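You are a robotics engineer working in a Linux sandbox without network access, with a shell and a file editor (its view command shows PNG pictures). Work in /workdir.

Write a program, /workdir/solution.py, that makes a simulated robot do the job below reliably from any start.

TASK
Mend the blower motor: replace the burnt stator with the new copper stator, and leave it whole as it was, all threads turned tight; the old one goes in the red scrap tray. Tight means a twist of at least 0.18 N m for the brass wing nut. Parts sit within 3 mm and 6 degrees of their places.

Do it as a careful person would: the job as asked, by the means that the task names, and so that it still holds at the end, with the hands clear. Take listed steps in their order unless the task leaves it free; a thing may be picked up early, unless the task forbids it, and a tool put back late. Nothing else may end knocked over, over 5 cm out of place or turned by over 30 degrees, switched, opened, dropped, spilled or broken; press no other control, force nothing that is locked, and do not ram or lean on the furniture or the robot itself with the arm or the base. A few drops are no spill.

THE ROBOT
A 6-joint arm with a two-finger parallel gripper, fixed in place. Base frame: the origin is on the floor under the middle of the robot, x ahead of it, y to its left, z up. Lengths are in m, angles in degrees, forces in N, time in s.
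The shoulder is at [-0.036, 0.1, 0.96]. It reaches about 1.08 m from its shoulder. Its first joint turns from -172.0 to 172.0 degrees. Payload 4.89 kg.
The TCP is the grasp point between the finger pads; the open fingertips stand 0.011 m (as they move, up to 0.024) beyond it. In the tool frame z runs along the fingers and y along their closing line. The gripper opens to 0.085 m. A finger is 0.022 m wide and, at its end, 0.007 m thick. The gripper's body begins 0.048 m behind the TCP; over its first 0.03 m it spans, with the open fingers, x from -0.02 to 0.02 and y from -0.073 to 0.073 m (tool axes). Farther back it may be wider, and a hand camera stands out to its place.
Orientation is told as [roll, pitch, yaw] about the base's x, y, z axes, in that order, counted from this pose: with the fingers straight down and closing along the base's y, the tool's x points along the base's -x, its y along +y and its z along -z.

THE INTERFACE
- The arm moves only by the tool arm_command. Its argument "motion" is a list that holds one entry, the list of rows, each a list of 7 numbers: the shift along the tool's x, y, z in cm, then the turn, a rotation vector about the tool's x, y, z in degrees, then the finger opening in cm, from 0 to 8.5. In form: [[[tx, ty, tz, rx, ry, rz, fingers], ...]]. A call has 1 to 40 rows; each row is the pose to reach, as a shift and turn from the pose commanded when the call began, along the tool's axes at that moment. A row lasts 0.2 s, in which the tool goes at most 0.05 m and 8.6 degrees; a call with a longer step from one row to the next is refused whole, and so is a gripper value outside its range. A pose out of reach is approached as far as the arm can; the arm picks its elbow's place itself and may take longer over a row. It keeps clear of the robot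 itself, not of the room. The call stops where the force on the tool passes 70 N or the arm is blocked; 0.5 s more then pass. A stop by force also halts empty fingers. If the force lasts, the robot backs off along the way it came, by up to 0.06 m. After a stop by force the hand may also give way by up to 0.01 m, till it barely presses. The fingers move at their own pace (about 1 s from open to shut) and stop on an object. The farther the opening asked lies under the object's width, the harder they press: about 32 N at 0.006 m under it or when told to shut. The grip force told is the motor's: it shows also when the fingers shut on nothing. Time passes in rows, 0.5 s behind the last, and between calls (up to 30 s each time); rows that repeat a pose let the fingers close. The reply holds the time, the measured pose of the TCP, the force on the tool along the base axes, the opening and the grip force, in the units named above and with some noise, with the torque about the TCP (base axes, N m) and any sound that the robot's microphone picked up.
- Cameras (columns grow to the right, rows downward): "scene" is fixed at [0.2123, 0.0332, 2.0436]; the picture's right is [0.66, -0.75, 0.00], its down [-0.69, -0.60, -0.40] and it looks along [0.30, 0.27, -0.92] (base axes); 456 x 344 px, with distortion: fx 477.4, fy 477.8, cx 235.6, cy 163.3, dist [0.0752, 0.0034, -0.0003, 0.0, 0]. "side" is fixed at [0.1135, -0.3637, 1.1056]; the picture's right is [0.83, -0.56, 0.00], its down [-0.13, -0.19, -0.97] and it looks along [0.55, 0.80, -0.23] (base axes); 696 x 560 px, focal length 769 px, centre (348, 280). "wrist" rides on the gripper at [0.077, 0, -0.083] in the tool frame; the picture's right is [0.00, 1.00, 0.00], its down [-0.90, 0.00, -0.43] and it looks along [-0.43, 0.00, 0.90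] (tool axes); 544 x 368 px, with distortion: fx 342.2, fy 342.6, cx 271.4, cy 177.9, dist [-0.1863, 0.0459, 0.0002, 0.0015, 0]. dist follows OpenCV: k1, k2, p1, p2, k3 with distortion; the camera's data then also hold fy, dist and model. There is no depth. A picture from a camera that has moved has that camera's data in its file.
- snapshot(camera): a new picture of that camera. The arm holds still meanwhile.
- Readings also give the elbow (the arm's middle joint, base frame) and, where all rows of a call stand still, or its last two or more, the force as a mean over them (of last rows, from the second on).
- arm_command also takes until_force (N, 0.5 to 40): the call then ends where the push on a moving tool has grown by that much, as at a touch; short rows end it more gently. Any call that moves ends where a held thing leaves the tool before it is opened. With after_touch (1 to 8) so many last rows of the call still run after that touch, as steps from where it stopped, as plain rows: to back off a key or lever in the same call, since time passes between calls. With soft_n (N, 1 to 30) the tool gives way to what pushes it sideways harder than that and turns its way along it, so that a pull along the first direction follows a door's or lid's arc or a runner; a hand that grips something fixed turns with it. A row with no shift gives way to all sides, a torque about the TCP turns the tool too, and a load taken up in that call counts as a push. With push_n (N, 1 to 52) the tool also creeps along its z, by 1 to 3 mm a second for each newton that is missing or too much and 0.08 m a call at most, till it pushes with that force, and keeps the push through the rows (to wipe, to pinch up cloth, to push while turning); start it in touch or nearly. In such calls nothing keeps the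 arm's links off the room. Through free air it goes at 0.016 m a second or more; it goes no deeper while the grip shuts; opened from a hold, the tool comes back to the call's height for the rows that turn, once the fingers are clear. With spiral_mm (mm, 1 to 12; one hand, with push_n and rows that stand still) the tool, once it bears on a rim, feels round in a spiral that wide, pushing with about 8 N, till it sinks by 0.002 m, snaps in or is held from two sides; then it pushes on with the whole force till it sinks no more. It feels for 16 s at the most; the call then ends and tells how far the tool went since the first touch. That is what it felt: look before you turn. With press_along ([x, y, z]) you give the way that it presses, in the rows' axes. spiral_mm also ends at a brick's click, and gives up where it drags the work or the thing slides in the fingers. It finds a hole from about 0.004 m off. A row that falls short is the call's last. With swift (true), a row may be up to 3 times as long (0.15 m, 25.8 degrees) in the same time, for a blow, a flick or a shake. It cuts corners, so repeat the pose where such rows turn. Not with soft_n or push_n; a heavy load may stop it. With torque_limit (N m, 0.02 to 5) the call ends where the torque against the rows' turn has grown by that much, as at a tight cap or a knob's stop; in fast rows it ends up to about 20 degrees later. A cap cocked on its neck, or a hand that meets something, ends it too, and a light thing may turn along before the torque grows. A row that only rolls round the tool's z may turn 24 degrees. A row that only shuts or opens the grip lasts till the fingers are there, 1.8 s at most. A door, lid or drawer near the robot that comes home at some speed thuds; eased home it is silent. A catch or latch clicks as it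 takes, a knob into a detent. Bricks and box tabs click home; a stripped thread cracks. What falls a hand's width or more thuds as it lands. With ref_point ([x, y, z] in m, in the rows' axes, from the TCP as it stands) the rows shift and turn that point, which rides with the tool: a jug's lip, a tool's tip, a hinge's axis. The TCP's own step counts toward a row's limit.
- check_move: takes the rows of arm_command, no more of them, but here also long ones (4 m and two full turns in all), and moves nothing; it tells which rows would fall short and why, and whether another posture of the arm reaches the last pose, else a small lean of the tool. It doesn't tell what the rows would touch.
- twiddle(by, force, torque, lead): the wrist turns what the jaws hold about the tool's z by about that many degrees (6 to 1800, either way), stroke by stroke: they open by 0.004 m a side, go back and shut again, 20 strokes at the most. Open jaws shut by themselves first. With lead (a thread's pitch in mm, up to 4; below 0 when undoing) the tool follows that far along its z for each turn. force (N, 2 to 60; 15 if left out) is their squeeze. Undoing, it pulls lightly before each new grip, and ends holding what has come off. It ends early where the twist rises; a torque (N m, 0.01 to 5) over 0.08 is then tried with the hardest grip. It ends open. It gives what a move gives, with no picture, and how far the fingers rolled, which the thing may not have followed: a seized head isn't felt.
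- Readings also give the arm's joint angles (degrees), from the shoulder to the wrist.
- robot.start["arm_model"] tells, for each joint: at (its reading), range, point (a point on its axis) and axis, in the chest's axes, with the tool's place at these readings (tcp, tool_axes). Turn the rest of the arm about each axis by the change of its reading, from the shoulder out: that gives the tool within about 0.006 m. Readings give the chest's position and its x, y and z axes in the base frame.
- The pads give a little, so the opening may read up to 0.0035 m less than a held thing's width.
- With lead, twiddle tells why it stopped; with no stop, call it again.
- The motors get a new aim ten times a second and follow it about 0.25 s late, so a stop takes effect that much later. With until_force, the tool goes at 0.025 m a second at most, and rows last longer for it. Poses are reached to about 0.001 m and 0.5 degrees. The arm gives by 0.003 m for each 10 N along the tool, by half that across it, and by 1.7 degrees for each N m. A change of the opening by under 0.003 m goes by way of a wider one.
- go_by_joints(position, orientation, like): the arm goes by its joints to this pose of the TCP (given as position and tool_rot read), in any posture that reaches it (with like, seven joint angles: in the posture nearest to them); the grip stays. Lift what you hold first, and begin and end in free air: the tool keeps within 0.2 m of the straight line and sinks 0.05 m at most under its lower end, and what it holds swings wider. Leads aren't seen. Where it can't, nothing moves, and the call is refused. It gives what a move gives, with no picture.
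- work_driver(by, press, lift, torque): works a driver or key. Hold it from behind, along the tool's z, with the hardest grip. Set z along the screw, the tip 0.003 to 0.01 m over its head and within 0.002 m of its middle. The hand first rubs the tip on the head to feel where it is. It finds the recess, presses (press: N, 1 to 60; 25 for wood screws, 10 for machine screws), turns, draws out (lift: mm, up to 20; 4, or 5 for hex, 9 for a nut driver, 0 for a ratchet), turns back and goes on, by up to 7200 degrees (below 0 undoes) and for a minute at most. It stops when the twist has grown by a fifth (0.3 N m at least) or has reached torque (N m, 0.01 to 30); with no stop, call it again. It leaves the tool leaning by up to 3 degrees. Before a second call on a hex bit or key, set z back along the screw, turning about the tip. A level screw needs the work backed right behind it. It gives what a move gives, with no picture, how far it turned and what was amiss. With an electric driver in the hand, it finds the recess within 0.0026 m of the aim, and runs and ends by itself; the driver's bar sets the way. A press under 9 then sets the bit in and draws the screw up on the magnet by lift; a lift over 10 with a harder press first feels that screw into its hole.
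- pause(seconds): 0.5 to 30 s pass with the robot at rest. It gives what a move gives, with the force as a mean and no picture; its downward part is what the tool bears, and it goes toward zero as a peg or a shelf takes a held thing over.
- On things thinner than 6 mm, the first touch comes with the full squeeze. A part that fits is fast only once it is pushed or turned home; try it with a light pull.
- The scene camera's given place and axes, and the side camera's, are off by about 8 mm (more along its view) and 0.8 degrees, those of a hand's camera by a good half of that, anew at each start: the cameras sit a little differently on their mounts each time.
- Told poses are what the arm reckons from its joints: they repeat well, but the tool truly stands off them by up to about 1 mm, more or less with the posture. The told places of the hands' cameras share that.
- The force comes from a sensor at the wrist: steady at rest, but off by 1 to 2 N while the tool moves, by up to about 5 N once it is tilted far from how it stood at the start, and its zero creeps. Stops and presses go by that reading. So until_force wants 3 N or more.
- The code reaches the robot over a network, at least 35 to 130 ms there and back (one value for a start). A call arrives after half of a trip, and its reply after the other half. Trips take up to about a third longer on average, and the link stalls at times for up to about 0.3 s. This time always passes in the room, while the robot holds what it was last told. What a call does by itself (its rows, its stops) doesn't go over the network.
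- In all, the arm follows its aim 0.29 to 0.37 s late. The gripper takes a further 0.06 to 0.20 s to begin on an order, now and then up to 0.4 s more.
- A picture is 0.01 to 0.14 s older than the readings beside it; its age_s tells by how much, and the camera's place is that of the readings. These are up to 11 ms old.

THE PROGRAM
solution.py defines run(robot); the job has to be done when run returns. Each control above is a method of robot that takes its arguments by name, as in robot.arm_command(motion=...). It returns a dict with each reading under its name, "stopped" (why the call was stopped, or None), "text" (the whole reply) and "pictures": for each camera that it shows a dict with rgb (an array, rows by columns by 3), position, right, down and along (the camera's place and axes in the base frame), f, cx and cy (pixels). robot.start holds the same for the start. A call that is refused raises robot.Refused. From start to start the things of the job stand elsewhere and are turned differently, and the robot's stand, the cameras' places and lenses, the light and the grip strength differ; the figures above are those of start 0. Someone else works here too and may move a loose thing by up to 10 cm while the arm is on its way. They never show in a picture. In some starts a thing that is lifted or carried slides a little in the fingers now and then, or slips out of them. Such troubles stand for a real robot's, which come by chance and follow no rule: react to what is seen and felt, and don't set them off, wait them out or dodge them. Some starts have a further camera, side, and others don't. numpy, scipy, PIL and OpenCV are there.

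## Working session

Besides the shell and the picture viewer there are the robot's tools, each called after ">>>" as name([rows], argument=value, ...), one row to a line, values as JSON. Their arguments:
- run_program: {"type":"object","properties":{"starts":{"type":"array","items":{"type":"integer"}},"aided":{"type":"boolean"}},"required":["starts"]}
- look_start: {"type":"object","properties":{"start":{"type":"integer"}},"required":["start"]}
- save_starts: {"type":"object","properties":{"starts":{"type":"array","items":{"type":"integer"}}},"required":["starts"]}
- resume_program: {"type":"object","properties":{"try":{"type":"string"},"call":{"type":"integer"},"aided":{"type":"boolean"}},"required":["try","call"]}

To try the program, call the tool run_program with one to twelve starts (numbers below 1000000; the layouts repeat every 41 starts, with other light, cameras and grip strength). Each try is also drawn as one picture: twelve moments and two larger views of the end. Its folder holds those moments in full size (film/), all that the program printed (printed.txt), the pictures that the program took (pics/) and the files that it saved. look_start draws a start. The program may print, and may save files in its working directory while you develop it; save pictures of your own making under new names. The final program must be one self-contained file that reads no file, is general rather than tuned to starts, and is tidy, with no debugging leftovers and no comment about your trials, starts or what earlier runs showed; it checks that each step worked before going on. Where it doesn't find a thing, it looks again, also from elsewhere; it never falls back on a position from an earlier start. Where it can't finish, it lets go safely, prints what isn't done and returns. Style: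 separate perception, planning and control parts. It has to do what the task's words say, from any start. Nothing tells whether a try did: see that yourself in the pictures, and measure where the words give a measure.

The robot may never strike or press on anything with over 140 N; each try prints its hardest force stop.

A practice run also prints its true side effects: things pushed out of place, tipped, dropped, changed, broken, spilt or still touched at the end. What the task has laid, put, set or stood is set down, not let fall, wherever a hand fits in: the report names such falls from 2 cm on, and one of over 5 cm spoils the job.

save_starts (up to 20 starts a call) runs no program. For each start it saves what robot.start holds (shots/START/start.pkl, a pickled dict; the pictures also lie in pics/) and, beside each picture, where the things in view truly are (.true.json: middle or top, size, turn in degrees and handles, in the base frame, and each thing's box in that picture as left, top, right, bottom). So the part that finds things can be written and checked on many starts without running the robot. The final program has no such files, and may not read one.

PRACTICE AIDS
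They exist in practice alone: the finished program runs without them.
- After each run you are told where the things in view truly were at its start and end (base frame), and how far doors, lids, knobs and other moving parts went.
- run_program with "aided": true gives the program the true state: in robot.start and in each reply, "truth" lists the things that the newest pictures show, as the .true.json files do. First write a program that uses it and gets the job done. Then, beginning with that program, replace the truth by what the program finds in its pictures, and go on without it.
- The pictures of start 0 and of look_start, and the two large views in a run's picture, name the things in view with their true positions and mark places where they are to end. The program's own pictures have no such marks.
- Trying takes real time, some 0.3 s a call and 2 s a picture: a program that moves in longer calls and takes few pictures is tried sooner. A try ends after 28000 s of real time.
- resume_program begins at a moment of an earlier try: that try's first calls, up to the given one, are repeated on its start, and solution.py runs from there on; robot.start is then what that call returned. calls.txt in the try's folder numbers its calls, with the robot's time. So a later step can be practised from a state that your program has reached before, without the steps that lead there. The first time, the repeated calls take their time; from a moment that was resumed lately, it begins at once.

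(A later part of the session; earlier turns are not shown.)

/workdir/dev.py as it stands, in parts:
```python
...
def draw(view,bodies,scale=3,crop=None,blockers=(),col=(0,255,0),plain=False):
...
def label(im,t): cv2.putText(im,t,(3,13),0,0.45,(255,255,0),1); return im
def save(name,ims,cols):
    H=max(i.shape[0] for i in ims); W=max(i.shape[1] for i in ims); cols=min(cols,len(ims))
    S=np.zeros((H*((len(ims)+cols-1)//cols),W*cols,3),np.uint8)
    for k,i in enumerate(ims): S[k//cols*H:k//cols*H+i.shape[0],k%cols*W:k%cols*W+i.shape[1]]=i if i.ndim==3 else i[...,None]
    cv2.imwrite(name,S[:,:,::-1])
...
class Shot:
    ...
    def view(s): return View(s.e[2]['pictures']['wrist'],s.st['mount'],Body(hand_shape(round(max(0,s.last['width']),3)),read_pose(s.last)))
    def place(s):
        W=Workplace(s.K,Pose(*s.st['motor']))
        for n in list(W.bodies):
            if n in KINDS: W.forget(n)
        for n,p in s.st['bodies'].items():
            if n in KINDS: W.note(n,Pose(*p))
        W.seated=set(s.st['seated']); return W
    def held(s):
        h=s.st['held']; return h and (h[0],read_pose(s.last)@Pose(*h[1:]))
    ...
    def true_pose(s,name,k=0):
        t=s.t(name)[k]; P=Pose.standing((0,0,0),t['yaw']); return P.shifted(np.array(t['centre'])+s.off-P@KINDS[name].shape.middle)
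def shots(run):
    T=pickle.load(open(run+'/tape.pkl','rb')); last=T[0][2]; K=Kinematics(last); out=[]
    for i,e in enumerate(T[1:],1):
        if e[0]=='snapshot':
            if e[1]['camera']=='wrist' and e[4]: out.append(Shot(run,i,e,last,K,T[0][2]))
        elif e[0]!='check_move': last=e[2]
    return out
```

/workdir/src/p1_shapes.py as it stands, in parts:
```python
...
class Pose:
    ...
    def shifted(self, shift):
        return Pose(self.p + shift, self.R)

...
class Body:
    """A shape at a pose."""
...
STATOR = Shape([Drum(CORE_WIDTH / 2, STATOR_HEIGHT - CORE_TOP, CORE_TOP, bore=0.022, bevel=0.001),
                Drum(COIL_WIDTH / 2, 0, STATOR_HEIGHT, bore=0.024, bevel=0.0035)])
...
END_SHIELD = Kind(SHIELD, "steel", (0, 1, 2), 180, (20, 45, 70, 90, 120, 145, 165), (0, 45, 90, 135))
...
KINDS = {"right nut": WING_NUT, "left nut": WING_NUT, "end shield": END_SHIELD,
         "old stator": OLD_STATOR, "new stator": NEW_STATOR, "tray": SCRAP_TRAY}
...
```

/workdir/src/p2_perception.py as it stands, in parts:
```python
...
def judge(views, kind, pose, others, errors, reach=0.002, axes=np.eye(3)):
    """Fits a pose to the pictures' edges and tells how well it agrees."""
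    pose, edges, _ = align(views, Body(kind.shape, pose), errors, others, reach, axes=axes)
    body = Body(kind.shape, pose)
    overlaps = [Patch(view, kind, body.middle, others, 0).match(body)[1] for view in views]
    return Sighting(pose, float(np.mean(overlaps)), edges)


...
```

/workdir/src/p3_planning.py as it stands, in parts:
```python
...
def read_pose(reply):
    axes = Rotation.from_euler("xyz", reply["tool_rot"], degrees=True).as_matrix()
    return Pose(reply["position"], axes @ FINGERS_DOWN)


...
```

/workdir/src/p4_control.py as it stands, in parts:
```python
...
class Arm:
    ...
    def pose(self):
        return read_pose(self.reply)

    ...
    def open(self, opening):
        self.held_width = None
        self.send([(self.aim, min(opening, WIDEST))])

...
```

>>> run_program(starts=[20,26,6,10,12,13,17,18,19,22,23,24], aided=true)

```text
start 20: the program ran to its end; ended at 1079 s after 581 calls; force stops 0; side effects: none; picture: runs/026_start20/film.png
truly, at the start (base frame, m): new copper stator middle [0.646, 0.405, 0.754], turned -151.0 degrees; motor rotor middle [0.78, 0.48, 0.818], turned -90.0 degrees; motor end shield middle [0.78, 0.48, 0.821], turned -90.0 degrees; brass wing nut middle [0.78, 0.527, 0.837], turned -90.0 degrees; brass wing nut middle [0.78, 0.433, 0.837], turned -90.0 degrees; burnt stator middle [0.78, 0.48, 0.797], turned -90.0 degrees; motor scrap top [0.805, 0.295, 0.739], turned 26.0 degrees
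truly, at the end (base frame, m): new copper stator middle [0.78, 0.48, 0.797], turned -134.0 degrees; motor rotor middle [0.78, 0.48, 0.818], turned -90.0 degrees; motor end shield middle [0.78, 0.48, 0.821], turned -90.0 degrees; brass wing nut middle [0.78, 0.527, 0.837], turned 44.0 degrees; brass wing nut middle [0.78, 0.433, 0.837], turned -137.0 degrees; burnt stator middle [0.809, 0.297, 0.758], turned -107.0 degrees; motor scrap top [0.805, 0.295, 0.739], turned 26.0 degrees; blower motor leaflet middle [1.018, 0.501, 0.868], turned -91.0 degrees; red scrap tray middle [0.805, 0.295, 0.749], turned 26.0 degrees; rotor block middle [0.865, 0.645, 0.747], turned -90.0 degrees
take the right nut off: the part slipped out of the fingers; starting the step again
Done: the new stator is in, both nuts are tight and the old stator is in the tray.
calls 581 t 1079.4 cpu 25

start 26: the program ran to its end; ended at 1013 s after 558 calls; force stops 0; side effects: none; picture: runs/026_start26/film.png
truly, at the start (base frame, m): new copper stator middle [0.673, 0.455, 0.754], turned 65.0 degrees; motor rotor middle [0.73, 0.58, 0.818], turned -90.0 degrees; motor end shield middle [0.73, 0.58, 0.821], turned -90.0 degrees; brass wing nut middle [0.73, 0.627, 0.837], turned -90.0 degrees; brass wing nut middle [0.73, 0.533, 0.837], turned -90.0 degrees; burnt stator middle [0.73, 0.58, 0.797], turned -90.0 degrees; motor scrap top [0.726, 0.3, 0.739], turned -71.0 degrees
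truly, at the end (base frame, m): new copper stator middle [0.73, 0.58, 0.797], turned 89.0 degrees; motor rotor middle [0.73, 0.58, 0.818], turned -90.0 degrees; motor end shield middle [0.73, 0.58, 0.821], turned -90.0 degrees; brass wing nut middle [0.73, 0.627, 0.837], turned 55.0 degrees; brass wing nut middle [0.73, 0.533, 0.837], turned -133.0 degrees; burnt stator middle [0.728, 0.302, 0.758], turned -102.0 degrees; motor scrap top [0.726, 0.3, 0.739], turned -71.0 degrees; blower motor leaflet middle [0.98, 0.522, 0.868], turned -90.0 degrees; rotor block middle [0.815, 0.745, 0.747], turned -90.0 degrees; red scrap tray middle [0.726, 0.3, 0.749], turned -71.0 degrees
Done: the new stator is in, both nuts are tight and the old stator is in the tray.
calls 558 t 1012.8 cpu 21

start 6: the program ran to its end; ended at 1005 s after 566 calls; force stops 0; side effects: none; picture: runs/026_start6/film.png
truly, at the start (base frame, m): new copper stator middle [0.846, 0.337, 0.754], turned -174.0 degrees; motor rotor middle [0.78, 0.48, 0.818], turned -90.0 degrees; motor end shield middle [0.78, 0.48, 0.821], turned -90.0 degrees; brass wing nut middle [0.78, 0.527, 0.837], turned -90.0 degrees; brass wing nut middle [0.78, 0.433, 0.837], turned -90.0 degrees; burnt stator middle [0.78, 0.48, 0.797], turned -90.0 degrees; motor scrap top [0.699, 0.224, 0.739], turned -74.0 degrees; green lead middle [0.68, -0.015, 0.738]; red lead middle [0.679, -0.155, 0.738]; green plug middle [0.777, 0.011, 0.741], turned -90.0 degrees; green plug middle [0.777, -0.041, 0.741], turned -90.0 degrees; red plug middle [0.777, -0.129, 0.741], turned -90.0 degrees; red scrap tray middle [0.699, 0.224, 0.749], turned -74.0 degrees; red plug middle [0.777, -0.181, 0.741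], turned -90.0 degrees
truly, at the end (base frame, m): new copper stator middle [0.78, 0.48, 0.797], turned -135.0 degrees; motor rotor middle [0.78, 0.48, 0.818], turned -90.0 degrees; motor end shield middle [0.78, 0.48, 0.821], turned -90.0 degrees; brass wing nut middle [0.78, 0.527, 0.837], turned -138.0 degrees; brass wing nut middle [0.78, 0.433, 0.837], turned 34.0 degrees; burnt stator middle [0.698, 0.225, 0.758], turned -119.0 degrees; motor scrap top [0.699, 0.224, 0.739], turned -74.0 degrees; blower motor leaflet middle [1.032, 0.467, 0.868], turned -88.0 degrees; rotor block middle [0.865, 0.645, 0.747], turned -90.0 degrees; red scrap tray middle [0.699, 0.224, 0.749], turned -74.0 degrees
Done: the new stator is in, both nuts are tight and the old stator is in the tray.
calls 566 t 1005.1 cpu 22

start 10: the program ran to its end; ended at 993 s after 548 calls; force stops 0; side effects: none; picture: runs/026_start10/film.png
truly, at the start (base frame, m): new copper stator middle [0.708, 0.459, 0.754], turned -168.0 degrees; motor rotor middle [0.68, 0.58, 0.818], turned -90.0 degrees; motor end shield middle [0.68, 0.58, 0.821], turned -90.0 degrees; brass wing nut middle [0.68, 0.627, 0.837], turned -90.0 degrees; brass wing nut middle [0.68, 0.533, 0.837], turned -90.0 degrees; burnt stator middle [0.68, 0.58, 0.797], turned -90.0 degrees; motor scrap top [0.577, 0.337, 0.739], turned -81.0 degrees
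truly, at the end (base frame, m): new copper stator middle [0.68, 0.58, 0.797], turned -178.0 degrees; motor rotor middle [0.68, 0.58, 0.818], turned -90.0 degrees; motor end shield middle [0.68, 0.58, 0.821], turned -90.0 degrees; brass wing nut middle [0.68, 0.627, 0.837], turned -124.0 degrees; brass wing nut middle [0.68, 0.533, 0.837], turned -129.0 degrees; burnt stator middle [0.578, 0.339, 0.758], turned -93.0 degrees; motor scrap top [0.577, 0.337, 0.739], turned -81.0 degrees; blower motor leaflet middle [0.923, 0.626, 0.868], turned -91.0 degrees; rotor block middle [0.765, 0.745, 0.747], turned -90.0 degrees; red scrap tray middle [0.577, 0.337, 0.749], turned -81.0 degrees
Done: the new stator is in, both nuts are tight and the old stator is in the tray.
calls 548 t 993.2 cpu 21

start 12: the program ran to its end; ended at 1012 s after 556 calls; force stops 0; side effects: none; picture: runs/026_start12/film.png
truly, at the start (base frame, m): new copper stator middle [0.598, 0.369, 0.754], turned 165.0 degrees; motor rotor middle [0.68, 0.48, 0.818], turned -90.0 degrees; motor end shield middle [0.68, 0.48, 0.821], turned -90.0 degrees; brass wing nut middle [0.68, 0.527, 0.837], turned -90.0 degrees; brass wing nut middle [0.68, 0.433, 0.837], turned -90.0 degrees; burnt stator middle [0.68, 0.48, 0.797], turned -90.0 degrees; motor scrap top [0.695, 0.19, 0.739], turned -81.0 degrees
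truly, at the end (base frame, m): new copper stator middle [0.68, 0.48, 0.797], turned -178.0 degrees; motor rotor middle [0.68, 0.48, 0.818], turned -90.0 degrees; motor end shield middle [0.68, 0.48, 0.821], turned -90.0 degrees; brass wing nut middle [0.68, 0.527, 0.837], turned 52.0 degrees; brass wing nut middle [0.68, 0.433, 0.837], turned -139.0 degrees; burnt stator middle [0.697, 0.191, 0.758], turned -110.0 degrees; motor scrap top [0.695, 0.19, 0.739], turned -81.0 degrees; blower motor leaflet middle [0.941, 0.468, 0.868], turned -91.0 degrees; rotor block middle [0.765, 0.645, 0.747], turned -90.0 degrees; red scrap tray middle [0.695, 0.19, 0.749], turned -81.0 degrees
fit the end shield: the end shield is not where it was; starting the step again
Done: the new stator is in, both nuts are tight and the old stator is in the tray.
calls 556 t 1011.8 cpu 29

start 13: the program ran to its end; ended at 1022 s after 558 calls; force stops 0; side effects: none; picture: runs/026_start13/film.png
truly, at the start (base frame, m): new copper stator middle [0.859, 0.296, 0.754], turned 93.0 degrees; motor rotor middle [0.78, 0.43, 0.818], turned -90.0 degrees; motor end shield middle [0.78, 0.43, 0.821], turned -90.0 degrees; brass wing nut middle [0.78, 0.477, 0.837], turned -90.0 degrees; brass wing nut middle [0.78, 0.383, 0.837], turned -90.0 degrees; burnt stator middle [0.78, 0.43, 0.797], turned -90.0 degrees; motor scrap top [0.663, 0.24, 0.739], turned -75.0 degrees; red lead middle [0.679, -0.205, 0.738]; green lead middle [0.68, -0.065, 0.738]; red plug middle [0.777, -0.179, 0.741], turned -90.0 degrees; red plug middle [0.777, -0.231, 0.741], turned -90.0 degrees; green plug middle [0.777, -0.091, 0.741], turned -90.0 degrees; green plug middle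 [0.777, -0.039, 0.741], turned -90.0 degrees
truly, at the end (base frame, m): new copper stator middle [0.78, 0.43, 0.797], turned 135.0 degrees; motor rotor middle [0.78, 0.43, 0.818], turned -90.0 degrees; motor end shield middle [0.78, 0.43, 0.821], turned -90.0 degrees; brass wing nut middle [0.78, 0.477, 0.837], turned 47.0 degrees; brass wing nut middle [0.78, 0.383, 0.837], turned -148.0 degrees; burnt stator middle [0.666, 0.241, 0.758], turned -106.0 degrees; motor scrap top [0.663, 0.24, 0.739], turned -75.0 degrees; blower motor leaflet middle [1.031, 0.512, 0.868], turned -93.0 degrees; rotor block middle [0.865, 0.595, 0.747], turned -90.0 degrees; red scrap tray middle [0.663, 0.24, 0.749], turned -75.0 degrees
Done: the new stator is in, both nuts are tight and the old stator is in the tray.
calls 558 t 1022.4 cpu 20

start 17: the program ran to its end; ended at 1010 s after 561 calls; force stops 0; side effects: none; picture: runs/026_start17/film.png
truly, at the start (base frame, m): new copper stator middle [0.603, 0.293, 0.754], turned 122.0 degrees; motor rotor middle [0.68, 0.43, 0.818], turned -90.0 degrees; motor end shield middle [0.68, 0.43, 0.821], turned -90.0 degrees; brass wing nut middle [0.68, 0.477, 0.837], turned -90.0 degrees; brass wing nut middle [0.68, 0.383, 0.837], turned -90.0 degrees; burnt stator middle [0.68, 0.43, 0.797], turned -90.0 degrees; motor scrap top [0.737, 0.254, 0.739], turned -97.0 degrees
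truly, at the end (base frame, m): new copper stator middle [0.68, 0.429, 0.797], turned 136.0 degrees; motor rotor middle [0.68, 0.43, 0.818], turned -90.0 degrees; motor end shield middle [0.68, 0.43, 0.821], turned -90.0 degrees; brass wing nut middle [0.68, 0.477, 0.837], turned -127.0 degrees; brass wing nut middle [0.68, 0.383, 0.837], turned 36.0 degrees; burnt stator middle [0.738, 0.256, 0.758], turned -108.0 degrees; motor scrap top [0.737, 0.254, 0.739], turned -97.0 degrees; blower motor leaflet middle [0.924, 0.418, 0.868], turned -89.0 degrees; rotor block middle [0.765, 0.595, 0.747], turned -90.0 degrees; red scrap tray middle [0.737, 0.254, 0.749], turned -97.0 degrees
Done: the new stator is in, both nuts are tight and the old stator is in the tray.
calls 561 t 1010.1 cpu 20

start 18: the program ran to its end; ended at 1040 s after 559 calls; force stops 0; side effects: none; picture: runs/026_start18/film.png
truly, at the start (base frame, m): new copper stator middle [0.687, 0.453, 0.754], turned -109.0 degrees; motor rotor middle [0.68, 0.58, 0.818], turned -90.0 degrees; motor end shield middle [0.68, 0.58, 0.821], turned -90.0 degrees; brass wing nut middle [0.68, 0.627, 0.837], turned -90.0 degrees; brass wing nut middle [0.68, 0.533, 0.837], turned -90.0 degrees; burnt stator middle [0.68, 0.58, 0.797], turned -90.0 degrees; motor scrap top [0.6, 0.309, 0.739], turned -101.0 degrees
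truly, at the end (base frame, m): new copper stator middle [0.68, 0.579, 0.797], turned -92.0 degrees; motor rotor middle [0.68, 0.58, 0.818], turned -90.0 degrees; motor end shield middle [0.68, 0.58, 0.821], turned -90.0 degrees; brass wing nut middle [0.68, 0.627, 0.837], turned 56.0 degrees; brass wing nut middle [0.68, 0.533, 0.837], turned -135.0 degrees; burnt stator middle [0.603, 0.312, 0.758], turned -101.0 degrees; motor scrap top [0.6, 0.309, 0.739], turned -101.0 degrees; blower motor leaflet middle [0.935, 0.626, 0.868], turned -92.0 degrees; rotor block middle [0.765, 0.745, 0.747], turned -90.0 degrees; red scrap tray middle [0.6, 0.309, 0.749], turned -101.0 degrees
Done: the new stator is in, both nuts are tight and the old stator is in the tray.
calls 559 t 1040.2 cpu 21

start 19: the program ran to its end; ended at 1127 s after 586 calls; force stops 0; side effects: none; picture: runs/026_start19/film.png
truly, at the start (base frame, m): new copper stator middle [0.663, 0.347, 0.754], turned 33.0 degrees; motor rotor middle [0.68, 0.48, 0.818], turned -90.0 degrees; motor end shield middle [0.68, 0.48, 0.821], turned -90.0 degrees; brass wing nut middle [0.68, 0.527, 0.837], turned -90.0 degrees; brass wing nut middle [0.68, 0.433, 0.837], turned -90.0 degrees; burnt stator middle [0.68, 0.48, 0.797], turned -90.0 degrees; motor scrap top [0.629, 0.198, 0.739], turned -101.0 degrees; red scrap tray middle [0.629, 0.198, 0.749], turned -101.0 degrees
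truly, at the end (base frame, m): new copper stator middle [0.681, 0.48, 0.797], turned 47.0 degrees; motor rotor middle [0.68, 0.48, 0.818], turned -90.0 degrees; motor end shield middle [0.68, 0.48, 0.821], turned -90.0 degrees; brass wing nut middle [0.68, 0.527, 0.837], turned -130.0 degrees; brass wing nut middle [0.68, 0.433, 0.837], turned 38.0 degrees; burnt stator middle [0.632, 0.197, 0.758], turned -116.0 degrees; motor scrap top [0.629, 0.197, 0.739], turned -101.0 degrees; blower motor leaflet middle [0.934, 0.522, 0.868], turned -90.0 degrees; rotor block middle [0.765, 0.645, 0.747], turned -90.0 degrees; red scrap tray middle [0.629, 0.197, 0.749], turned -101.0 degrees
screw the left nut on: the nut does not go onto its stud; starting the step again
Done: the new stator is in, both nuts are tight and the old stator is in the tray.
calls 586 t 1126.6 cpu 22

start 22: the program ran to its end; ended at 436 s after 185 calls; force stops 0; side effects: motor stator on the floor; picture: runs/026_start22/film.png
truly, at the start (base frame, m): new copper stator middle [0.695, 0.343, 0.754], turned -116.0 degrees; motor rotor middle [0.73, 0.48, 0.818], turned -90.0 degrees; motor end shield middle [0.73, 0.48, 0.821], turned -90.0 degrees; brass wing nut middle [0.73, 0.527, 0.837], turned -90.0 degrees; brass wing nut middle [0.73, 0.433, 0.837], turned -90.0 degrees; burnt stator middle [0.73, 0.48, 0.797], turned -90.0 degrees; motor scrap top [0.72, 0.187, 0.739], turned -85.0 degrees
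truly, at the end (base frame, m): new copper stator middle [0.809, 2.431, 0.037], turned 72.0 degrees; motor rotor middle [0.73, 0.48, 0.818], turned -90.0 degrees; white thrust collar middle [0.73, 0.48, 0.812], turned -90.0 degrees; motor end shield middle [0.598, 0.519, 0.755], turned -90.0 degrees; brass wing nut middle [0.719, 0.619, 0.743], turned -90.0 degrees; brass wing nut middle [0.65, 0.431, 0.743], turned 90.0 degrees; burnt stator middle [0.724, 0.188, 0.758], turned -116.0 degrees; motor scrap top [0.72, 0.187, 0.739], turned -85.0 degrees; rotor block middle [0.815, 0.645, 0.747], turned -90.0 degrees
take the right nut off: the part slipped out of the fingers; starting the step again
fit the new stator: the part slipped out of the fingers; starting the step again
Stopping, as the new stator cannot be found. Not done: fit the new stator; fit the end shield; screw the right nut on; screw the left nut on; tighten the nuts; check the finished work.
calls 185 t 435.6 cpu 12

start 23: the program ran to its end; ended at 1008 s after 557 calls; force stops 0; side effects: none; picture: runs/026_start23/film.png
truly, at the start (base frame, m): new copper stator middle [0.72, 0.382, 0.754], turned -71.0 degrees; motor rotor middle [0.68, 0.53, 0.818], turned -90.0 degrees; motor end shield middle [0.68, 0.53, 0.821], turned -90.0 degrees; brass wing nut middle [0.68, 0.577, 0.837], turned -90.0 degrees; brass wing nut middle [0.68, 0.483, 0.837], turned -90.0 degrees; burnt stator middle [0.68, 0.53, 0.797], turned -90.0 degrees; motor scrap top [0.699, 0.243, 0.739], turned -77.0 degrees; red scrap tray middle [0.699, 0.243, 0.749], turned -77.0 degrees; green plug middle [0.677, 0.061, 0.741], turned -90.0 degrees; green lead middle [0.58, 0.035, 0.738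]; green plug middle [0.677, 0.009, 0.741], turned -90.0 degrees; red plug middle [0.677, -0.079, 0.741], turned -90.0 degrees
truly, at the end (base frame, m): new copper stator middle [0.68, 0.53, 0.797], turned -46.0 degrees; motor rotor middle [0.68, 0.53, 0.818], turned -90.0 degrees; motor end shield middle [0.68, 0.53, 0.821], turned -90.0 degrees; brass wing nut middle [0.68, 0.577, 0.837], turned -124.0 degrees; brass wing nut middle [0.68, 0.483, 0.837], turned -134.0 degrees; burnt stator middle [0.7, 0.244, 0.758], turned -107.0 degrees; motor scrap top [0.699, 0.243, 0.739], turned -77.0 degrees; blower motor leaflet middle [0.925, 0.542, 0.868], turned -92.0 degrees; rotor block middle [0.765, 0.695, 0.747], turned -90.0 degrees; red scrap tray middle [0.699, 0.243, 0.749], turned -77.0 degrees
Done: the new stator is in, both nuts are tight and the old stator is in the tray.
calls 557 t 1007.7 cpu 21

start 24: the program ran to its end; ended at 1010 s after 559 calls; force stops 0; side effects: none; picture: runs/026_start24/film.png
truly, at the start (base frame, m): new copper stator middle [0.801, 0.398, 0.754], turned -94.0 degrees; motor rotor middle [0.73, 0.53, 0.818], turned -90.0 degrees; motor end shield middle [0.73, 0.53, 0.821], turned -90.0 degrees; brass wing nut middle [0.73, 0.577, 0.837], turned -90.0 degrees; brass wing nut middle [0.73, 0.483, 0.837], turned -90.0 degrees; burnt stator middle [0.73, 0.53, 0.797], turned -90.0 degrees; motor scrap top [0.661, 0.376, 0.739], turned -116.0 degrees; green lead middle [0.63, 0.035, 0.738]; green plug middle [0.727, 0.061, 0.741], turned -90.0 degrees; green plug middle [0.727, 0.009, 0.741], turned -90.0 degrees; red lead middle [0.629, -0.105, 0.738]; red scrap tray middle [0.661,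 0.376, 0.749], turned -116.0 degrees; red plug middle [0.727, -0.079, 0.741], turned -90.0 degrees
truly, at the end (base frame, m): new copper stator middle [0.73, 0.53, 0.797], turned -90.0 degrees; motor rotor middle [0.73, 0.53, 0.818], turned -90.0 degrees; motor end shield middle [0.73, 0.53, 0.821], turned -90.0 degrees; brass wing nut middle [0.73, 0.577, 0.837], turned -129.0 degrees; brass wing nut middle [0.73, 0.483, 0.837], turned -142.0 degrees; burnt stator middle [0.664, 0.376, 0.758], turned -103.0 degrees; motor scrap top [0.661, 0.376, 0.739], turned -116.0 degrees; blower motor leaflet middle [0.965, 0.556, 0.868], turned -90.0 degrees; red scrap tray middle [0.661, 0.376, 0.749], turned -116.0 degrees; rotor block middle [0.815, 0.695, 0.747], turned -90.0 degrees
Done: the new stator is in, both nuts are tight and the old stator is in the tray.
calls 559 t 1009.8 cpu 22
```

```bash
cd /workdir && grep -B14 -A4 'UPSET.*slipped' runs/026_start22/log.txt | tail -n 19 | cut -c1-210; echo; grep -B10 'UPSET.*does not go onto' runs/026_start19/log.txt | cut -c1-210;  grep -hE 'SPIRAL' runs/026_*/log.txt | cut -c1-100; for f in runs/026_*/log.txt; do grep -m1 CAL $f | cut -c1-40; done
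```

```text
  150 t382 pick.go.move 7  0.6952 0.3432 0.8007 | 0.0 0.0 18.3 F -1.0 0.4 0.3 Tz 0.01 w 0.085 0.1  
  151 snap wrist pick_anyhow.pick.confirm
JUDGE 151 new stator ov 0.72 ed 0.53 err [-0.1 -0.  -0.3] tilt 0/0 dyaw -0.8
  152 t383 pick_anyhow.pick.move 1  0.6951 0.3433 0.8007 | 0.0 0.0 18.3 F -0.8 0.4 0.5 Tz -0.01 w 0.085 0.0  
  153 t385 pick_anyhow.pick.feel 8 until=4 0.6951 0.3435 0.7738 | 0.0 0.0 18.3 F -0.6 -0.5 -0.4 Tz 0.02 w 0.085 0.0  
  154 snap wrist pick_anyhow.pick.confirm
JUDGE 154 new stator ov 0.75 ed 0.45 err [ 0.3  0.1 -0.3] tilt 0/0 dyaw -0.8
  155 t386 pick_anyhow.pick.move 2  0.695 0.3435 0.7739 | 0.0 0.0 18.3 F -0.3 -0.3 0.1 Tz 0.03 w 0.085 0.2  
  156 t387 pick_anyhow.pick.move 2  0.6959 0.3427 0.7738 | 0.0 0.0 18.3 F -0.1 0.8 0.4 Tz 0.02 w 0.085 0.2  
  157 t388 pick_anyhow.pick.move 2  0.6951 0.3432 0.7741 | 0.0 0.0 18.3 F 0.3 -0.2 0.1 Tz 0.01 w 0.085 0.0  
  158 t390 take.grip.open 1  0.6952 0.3431 0.7742 | -0.1 0.0 18.3 F 0.21 -0.25 0.84 Tz -0.01 w 0.0729 24.9  
TOOK new stator lean 0 in part 0 w 0.0729/0.0730
  159 t393 pick.lift.feel 11 until=20 0.6947 0.3433 0.8195 | 0.0 0.0 18.3 F 0.0 0.1 -4.9 Tz -0.02 w 0.0729 24.1  
  160 t395 carry.go.move 10  0.7131 0.4129 0.9347 | -0.2 -0.2 31.6 F 0.3 0.0 -0.2 Tz -0.01 w 0.0644 0.1 stopped in row 7: the held thing left the tool; the commanded pose is now the measured one 
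UPSET 160 the part slipped out of the fingers
  161 t396 _p.recover.open 1  0.7136 0.4123 0.9336 | -0.2 0.0 31.6 F 0.02 -0.02 0.06 Tz -0.01 w 0.0733 0.1  
  162 t399 _p.recover.feel 12 until=20 0.7131 0.4122 0.9841 | -0.2 0.0 31.6 F 0.3 0.6 0.2 Tz -0.02 w 0.0733 0.1  
  163 t401 look_at.go.move 5  0.6577 0.3765 0.9684 | -0.2 0.0 32.1 F 0.5 -0.2 0.8 Tz 0.01 w 0.085 0.1  
  164 snap wrist fit_new_stator.locate.look_at

JUDGE 252 left nut ov 0.21 ed 0.48 err [ 0.4 -0.6  1.8] tilt 0/0 dyaw -0.4
LOAD left nut [ 0.65 -0.08  0.23] [-0.   0.2 -0. ]
  253 t632 fit_nut.start_nut.move 2  0.6801 0.5274 0.8789 | 0.2 -0.2 90.6 F 1.2 -0.1 -0.8 Tz 0.01 w 0.0032 30.4  
  254 t635 fit_nut.start_nut.feel 13 until=3 0.6803 0.5267 0.8707 | 0.2 -0.2 90.6 F 1.3 -0.8 -0.1 Tz 0.02 w 0.0032 30.4 stopped in row 10: the force on the tool changed by as much as was asked; the commanded po
  255 t640 fit_nut.start_nut.feel_round 3 push_=6 spira=4 0.6802 0.5266 0.8706 | -0.2 -0.5 90.6 F 0.14 -2.11 5.54 Tz 0.0 w 0.0032 30.1 stopped in row 3: it sank and bears again, or is held from two sides; the c
SPIRAL 0.1 : [-0.0001, -0.0002, -0.0001]
ch  it sank and bears again, or is held from t
  256 t649 fit_nut.start_nut.feel_round 3 push_=6 spira=4 0.6806 0.5268 0.8704 | 0.8 -0.1 90.5 F 1.54 -0.46 4.96 Tz 0.01 w 0.0032 30.2 stopped in row 3: it sank and bears again, or is held from two sides; the c
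SPIRAL 0.2 : [0.0004, 0.0002, -0.0002]
ches  it sank and bears again, or is held from t
UPSET 256 the nut does not go onto its stud
SPIRAL 5.4 : [-0.0002, 0.0, 0.0]
SPIRAL 0.1 : [-0.0001, -0.0002, -0.0001]
SPIRAL 0.2 : [0.0004, 0.0002, -0.0002]
CAL 7 [-0.0257 -0.3662  0.1601] 0.124471
CAL 7 [ 0.217  -0.4016  0.2896] 0.048864
CAL 7 [ 1.108  -0.8309  0.066 ] 0.001834
CAL 7 [ 0.0149 -0.8541 -0.092 ] -0.02855
CAL 7 [-0.2956 -0.5468 -0.0397] -0.00192
CAL 7 [0.3548 0.0226 0.2241] 0.003255852
CAL 7 [-0.5288  0.3753  0.1846] 0.094278
CAL 7 [ 0.4884 -0.2811  0.8549] 0.044787
CAL 7 [-0.2898 -0.3338  0.2096] -0.01032
CAL 7 [-0.2973 -0.2983  0.0241] 0.063695
CAL 7 [0.5135 0.5122 0.5185] 0.101519036
CAL 7 [-0.2872  1.0028 -0.2358] 0.079479
```

View /workdir/runs/026_start22/film.png

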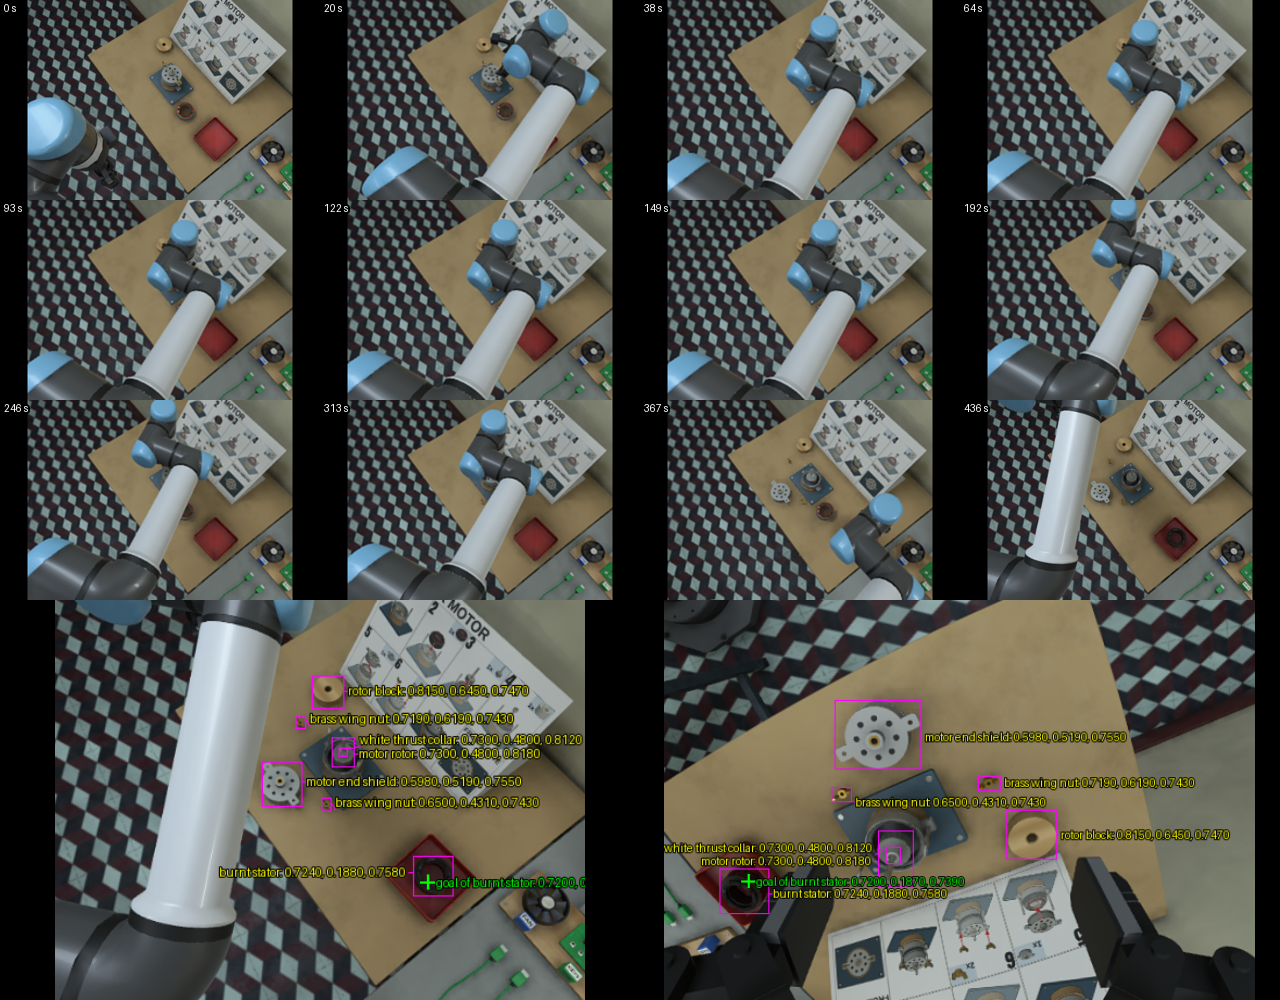

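```bash
cd /workdir && cat > t25.py <<'E'
exec(open('dev.py').read())
import re
for run in sorted(glob.glob('runs/02[4-9]_*')):
    S=shots(run)
    for s in S:
        h=s.st['held']
        if not h or not s.t(h[0]): continue
        hand=read_pose(s.last); name,P=s.held(); c=P@KINDS[name].shape.middle
        t=min(s.t(name),key=lambda t:np.linalg.norm(c-t['centre']))
        d=(np.array(t['centre'])+s.off-c)@hand.R*1000
        if abs(d[2])>1.2 or abs(d[0])>1.2 or t.get('tilt',0)>1.5: print(s.id,name,d.round(1),t.get('tilt'),s.tag[-14:])
E
python3 t25.py; grep -h "UPSET.*slipped" -B3 runs/02[4-6]_*/log.txt | grep -E "^  .*w " | cut -c1-90 | awk '{print $2,$3,$4}' | xargs -n9
```

```text
024s8:205 end shield [1.  0.3 1.6] 0 t.look_at_load
024s8:226 right nut [0.8 0.5 1.6] 0 t.look_at_load
025s11:246 left nut [-0.4  0.2  0.3] 2 t.look_at_load
025s29:163 new stator [ 0.2 -0.8  1.5] 180 t.look_at_load
025s29:184 end shield [ 0.1 -0.2  1.8] 0 t.look_at_load
025s9:142 old stator [-1.9 -1.1  2.4] 2 stator.confirm
026s12:250 left nut [ 1.4 -0.2  0.3] 0 t.look_at_load
026s19:252 left nut [-0.  -0.1  2.2] 0 t.look_at_load
026s26:179 end shield [ 0.7 -0.2  2.8] 0 t.look_at_load
026s26:255 left nut [ 0.2 -0.3  0.3] 2 t.look_at_load
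t428 take.grip.open 1 t431 pick.lift.feel 11 t444 take.grip.open 1
t447 pick.lift.feel 11 t361 pick.lift.feel 11 t363 carry.go.move 10
t298 pick.lift.feel 17 t301 carry.go.move 10 t304 park.set_down.feel 10
t276 take.grip.open 1 t277 take_nut_off.lift.feel 6 t336 take.grip.open 1
t339 pick.lift.feel 22 t416 take.grip.open 1 t419 pick.lift.feel 11
t144 take.grip.open 1 t146 take_nut_off.lift.feel 6 t154 take_nut_off.lift.feel 6
t156 carry.go.move 7 t393 pick.lift.feel 11 t395 carry.go.move 10
```

```bash
cd /workdir && cat > t26.py <<'E'
exec(open('dev.py').read())
ims=[]
for s in shots('runs/025_start29'):
    t=s.t('new stator')
    if t and ('examine' in s.tag or 'confirm' in s.tag) and 130<s.i<163:
        print(s.id,s.tag,t[0]['centre'],t[0].get('tilt'),t[0]['yaw'])
        ims.append(label(draw(s.view(),[Body(STATOR,s.true_pose('new stator'))],2,110,plain=True),'%s tilt %s'%(s.id,t[0].get('tilt'))))
print(t)
save('v/a.png',[ims[i] for i in (0,1,3,4,5,7)],3)
E
python3 t26.py
```

```text
025s29:132 scrap_old_stator.locate.examine [0.764, 0.392, 0.754] 0 104.0
025s29:134 fit_new_stator.locate.examine [0.764, 0.392, 0.754] 0 104.0
025s29:136 fit_new_stator.locate.examine [0.764, 0.392, 0.754] 0 104.0
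025s29:138 pick_anyhow.pick.confirm [0.764, 0.392, 0.754] 0 104.0
025s29:141 pick_anyhow.pick.confirm [0.764, 0.392, 0.754] 0 104.0
025s29:151 fit_new_stator.locate.examine [0.54, 0.505, 0.754] 180 82.0
025s29:153 fit_new_stator.locate.examine [0.54, 0.505, 0.754] 180 82.0
025s29:155 pick_anyhow.pick.confirm [0.54, 0.505, 0.754] 180 82.0
025s29:158 pick_anyhow.pick.confirm [0.54, 0.505, 0.754] 180 82.0
[{'name': 'new copper stator', 'centre': [0.73, 0.53, 0.797], 'size': [0.073, 0.073, 0.038], 'yaw': 92.0, 'tilt': 180, 'foot_top_z': [0.778, 0.816]}]
```

View /workdir/v/a.png

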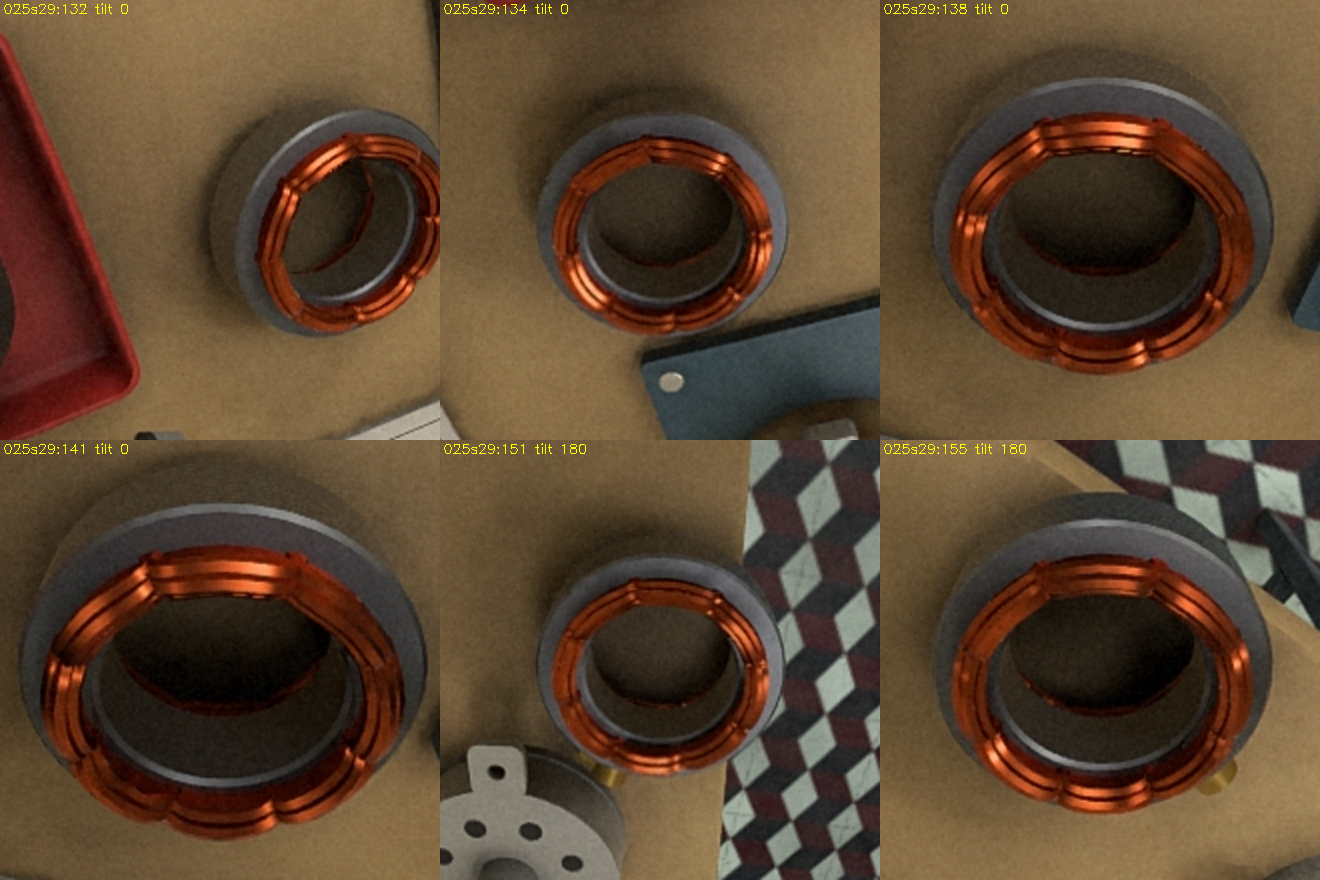

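```bash
cd /workdir && cat > t27.py <<'E'
exec(open('dev.py').read())
D=[]
for run in sorted(glob.glob('runs/02[4-9]_*')):
    for s in shots(run):
        h=s.st['held']
        if not h or not s.t(h[0]) or 'look_at_load' not in s.tag: continue
        name,P=s.held(); c=P@KINDS[name].shape.middle
        t=min(s.t(name),key=lambda t:np.linalg.norm(c-t['centre']))
        D.append((s,s.view(),name,P,np.array(t['centre'])+s.off,s.place().others()))
def est(v,kind,P,others,hand,e,reach,slides):
    return max((judge([v],kind,P.shifted(d*hand.axis),others,e,reach,axes=hand.R) for d in slides),key=lambda s:s.edges)
for ex,ez,reach,slides in ((.001,.0007,.002,[0]),(.0005,.002,.002,[0]),(.0005,.002,.003,[0]),(.0005,.001,.0015,[0,.002,.004]),(.001,.001,.0015,[0,.002,.004]),(.0003,.001,.0015,[0,.002,.004])):
    R={}
    for s,v,name,P,c,others in D:
        kind=KINDS[name]; hand=read_pose(s.last)
        r=est(v,kind,P,others,hand,np.array([ex,.0002,ez,0,1.5,1.5*(kind is END_SHIELD)]),reach,slides)
        slid=((c-P@kind.shape.middle)@hand.axis)>.0012
        R.setdefault((kind.tone,slid),[]).append((r.pose@kind.shape.middle-c)@hand.R*1000)
    print(ex,ez,reach,slides)
    for k in sorted(R): a=np.array(R[k]); print('  ',k,len(a),'mean',a.mean(0).round(2),'sd',a.std(0).round(2),'max',abs(a).max(0).round(1))
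E
python3 t27.py
```

```text
0.001 0.0007 0.002 [0]
   ('brass', np.False_) 48 mean [-0.1  -0.11 -0.23] sd [0.38 0.49 0.39] max [0.8 1.5 1. ]
   ('brass', np.True_) 2 mean [ 0.22 -0.23 -1.68] sd [0.45 0.21 0.29] max [0.7 0.4 2. ]
   ('copper', np.False_) 23 mean [ 0.03  0.21 -0.42] sd [0.31 0.35 0.4 ] max [0.6 0.8 1.1]
   ('copper', np.True_) 1 mean [-0.1   0.47 -0.95] sd [0. 0. 0.] max [0.1 0.5 1. ]
   ('steel', np.False_) 21 mean [-0.24  0.12  0.17] sd [0.39 0.36 0.37] max [1.  0.8 0.9]
   ('steel', np.True_) 3 mean [ 0.46  0.02 -0.92] sd [0.29 0.16 0.31] max [0.9 0.2 1.2]
0.0005 0.002 0.002 [0]
   ('brass', np.False_) 48 mean [-0.14 -0.11 -0.14] sd [0.53 0.49 0.62] max [1.2 1.5 1.6]
   ('brass', np.True_) 2 mean [-0.26 -0.22 -0.46] sd [0.4  0.21 0.63] max [0.7 0.4 1.1]
   ('copper', np.False_) 23 mean [ 0.07  0.21 -0.49] sd [0.33 0.35 0.41] max [0.6 0.9 1.2]
   ('copper', np.True_) 1 mean [-0.19  0.46 -0.77] sd [0. 0. 0.] max [0.2 0.5 0.8]
   ('steel', np.False_) 21 mean [-0.23  0.13  0.18] sd [0.4  0.36 0.33] max [0.9 0.8 0.9]
   ('steel', np.True_) 3 mean [-0.42  0.06  0.44] sd [0.19 0.17 0.54] max [0.7 0.3 0.9]
0.0005 0.002 0.003 [0]
   ('brass', np.False_) 48 mean [-0.14 -0.11 -0.16] sd [0.53 0.49 0.63] max [1.2 1.5 1.6]
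   ('brass', np.True_) 2 mean [-0.26 -0.22 -0.44] sd [0.4  0.21 0.64] max [0.7 0.4 1.1]
   ('copper', np.False_) 23 mean [ 0.07  0.21 -0.5 ] sd [0.33 0.34 0.42] max [0.6 0.9 1.2]
   ('copper', np.True_) 1 mean [-0.19  0.47 -0.78] sd [0. 0. 0.] max [0.2 0.5 0.8]
   ('steel', np.False_) 21 mean [-0.23  0.13  0.19] sd [0.4  0.36 0.34] max [0.9 0.8 0.9]
   ('steel', np.True_) 3 mean [-0.43  0.07  0.44] sd [0.2  0.17 0.55] max [0.7 0.3 0.9]
0.0005 0.001 0.0015 [0, 0.002, 0.004]
   ('brass', np.False_) 48 mean [-0.16 -0.11  0.51] sd [0.57 0.49 1.33] max [1.3 1.5 4.4]
   ('brass', np.True_) 2 mean [-0.36 -0.24  0.2 ] sd [0.41 0.19 0.34] max [0.8 0.4 0.5]
   ('copper', np.False_) 23 mean [ 0.05  0.2  -0.47] sd [0.33 0.36 0.41] max [0.6 0.9 1.2]
   ('copper', np.True_) 1 mean [-0.27  0.46 -0.58] sd [0. 0. 0.] max [0.3 0.5 0.6]
   ('steel', np.False_) 21 mean [-0.46  0.14  0.57] sd [0.49 0.36 0.48] max [1.2 0.8 1.3]
   ('steel', np.True_) 3 mean [-0.45  0.07  0.48] sd [0.17 0.16 0.4 ] max [0.7 0.3 0.8]
0.001 0.001 0.0015 [0, 0.002, 0.004]
   ('brass', np.False_) 48 mean [-0.24 -0.11  0.49] sd [0.57 0.49 1.32] max [1.8 1.5 4.6]
   ('brass', np.True_) 2 mean [-0.32 -0.24  0.18] sd [0.4  0.19 0.34] max [0.7 0.4 0.5]
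   ('copper', np.False_) 23 mean [ 0.02  0.2  -0.37] sd [0.32 0.35 0.46] max [0.7 0.8 1.1]
   ('copper', np.True_) 1 mean [-0.29  0.46 -0.54] sd [0. 0. 0.] max [0.3 0.5 0.5]
   ('steel', np.False_) 21 mean [-0.56  0.14  0.64] sd [0.45 0.36 0.51] max [1.5 0.8 1.7]
   ('steel', np.True_) 3 mean [-0.37  0.06  0.39] sd [0.18 0.16 0.24] max [0.5 0.3 0.6]
0.0003 0.001 0.0015 [0, 0.002, 0.004]
   ('brass', np.False_) 48 mean [-0.16 -0.11  0.53] sd [0.58 0.49 1.36] max [1.3 1.5 4.4]
   ('brass', np.True_) 2 mean [-0.37 -0.24  0.22] sd [0.42 0.19 0.35] max [0.8 0.4 0.6]
   ('copper', np.False_) 23 mean [ 0.08  0.2  -0.42] sd [0.39 0.36 0.64] max [0.8 0.9 1.7]
   ('copper', np.True_) 1 mean [-0.25  0.46 -0.6 ] sd [0. 0. 0.] max [0.3 0.5 0.6]
   ('steel', np.False_) 21 mean [-0.27  0.13  0.34] sd [0.49 0.36 0.49] max [1.  0.8 1.1]
   ('steel', np.True_) 3 mean [-0.46  0.06  0.43] sd [0.31 0.17 0.69] max [0.8 0.3 1. ]
```

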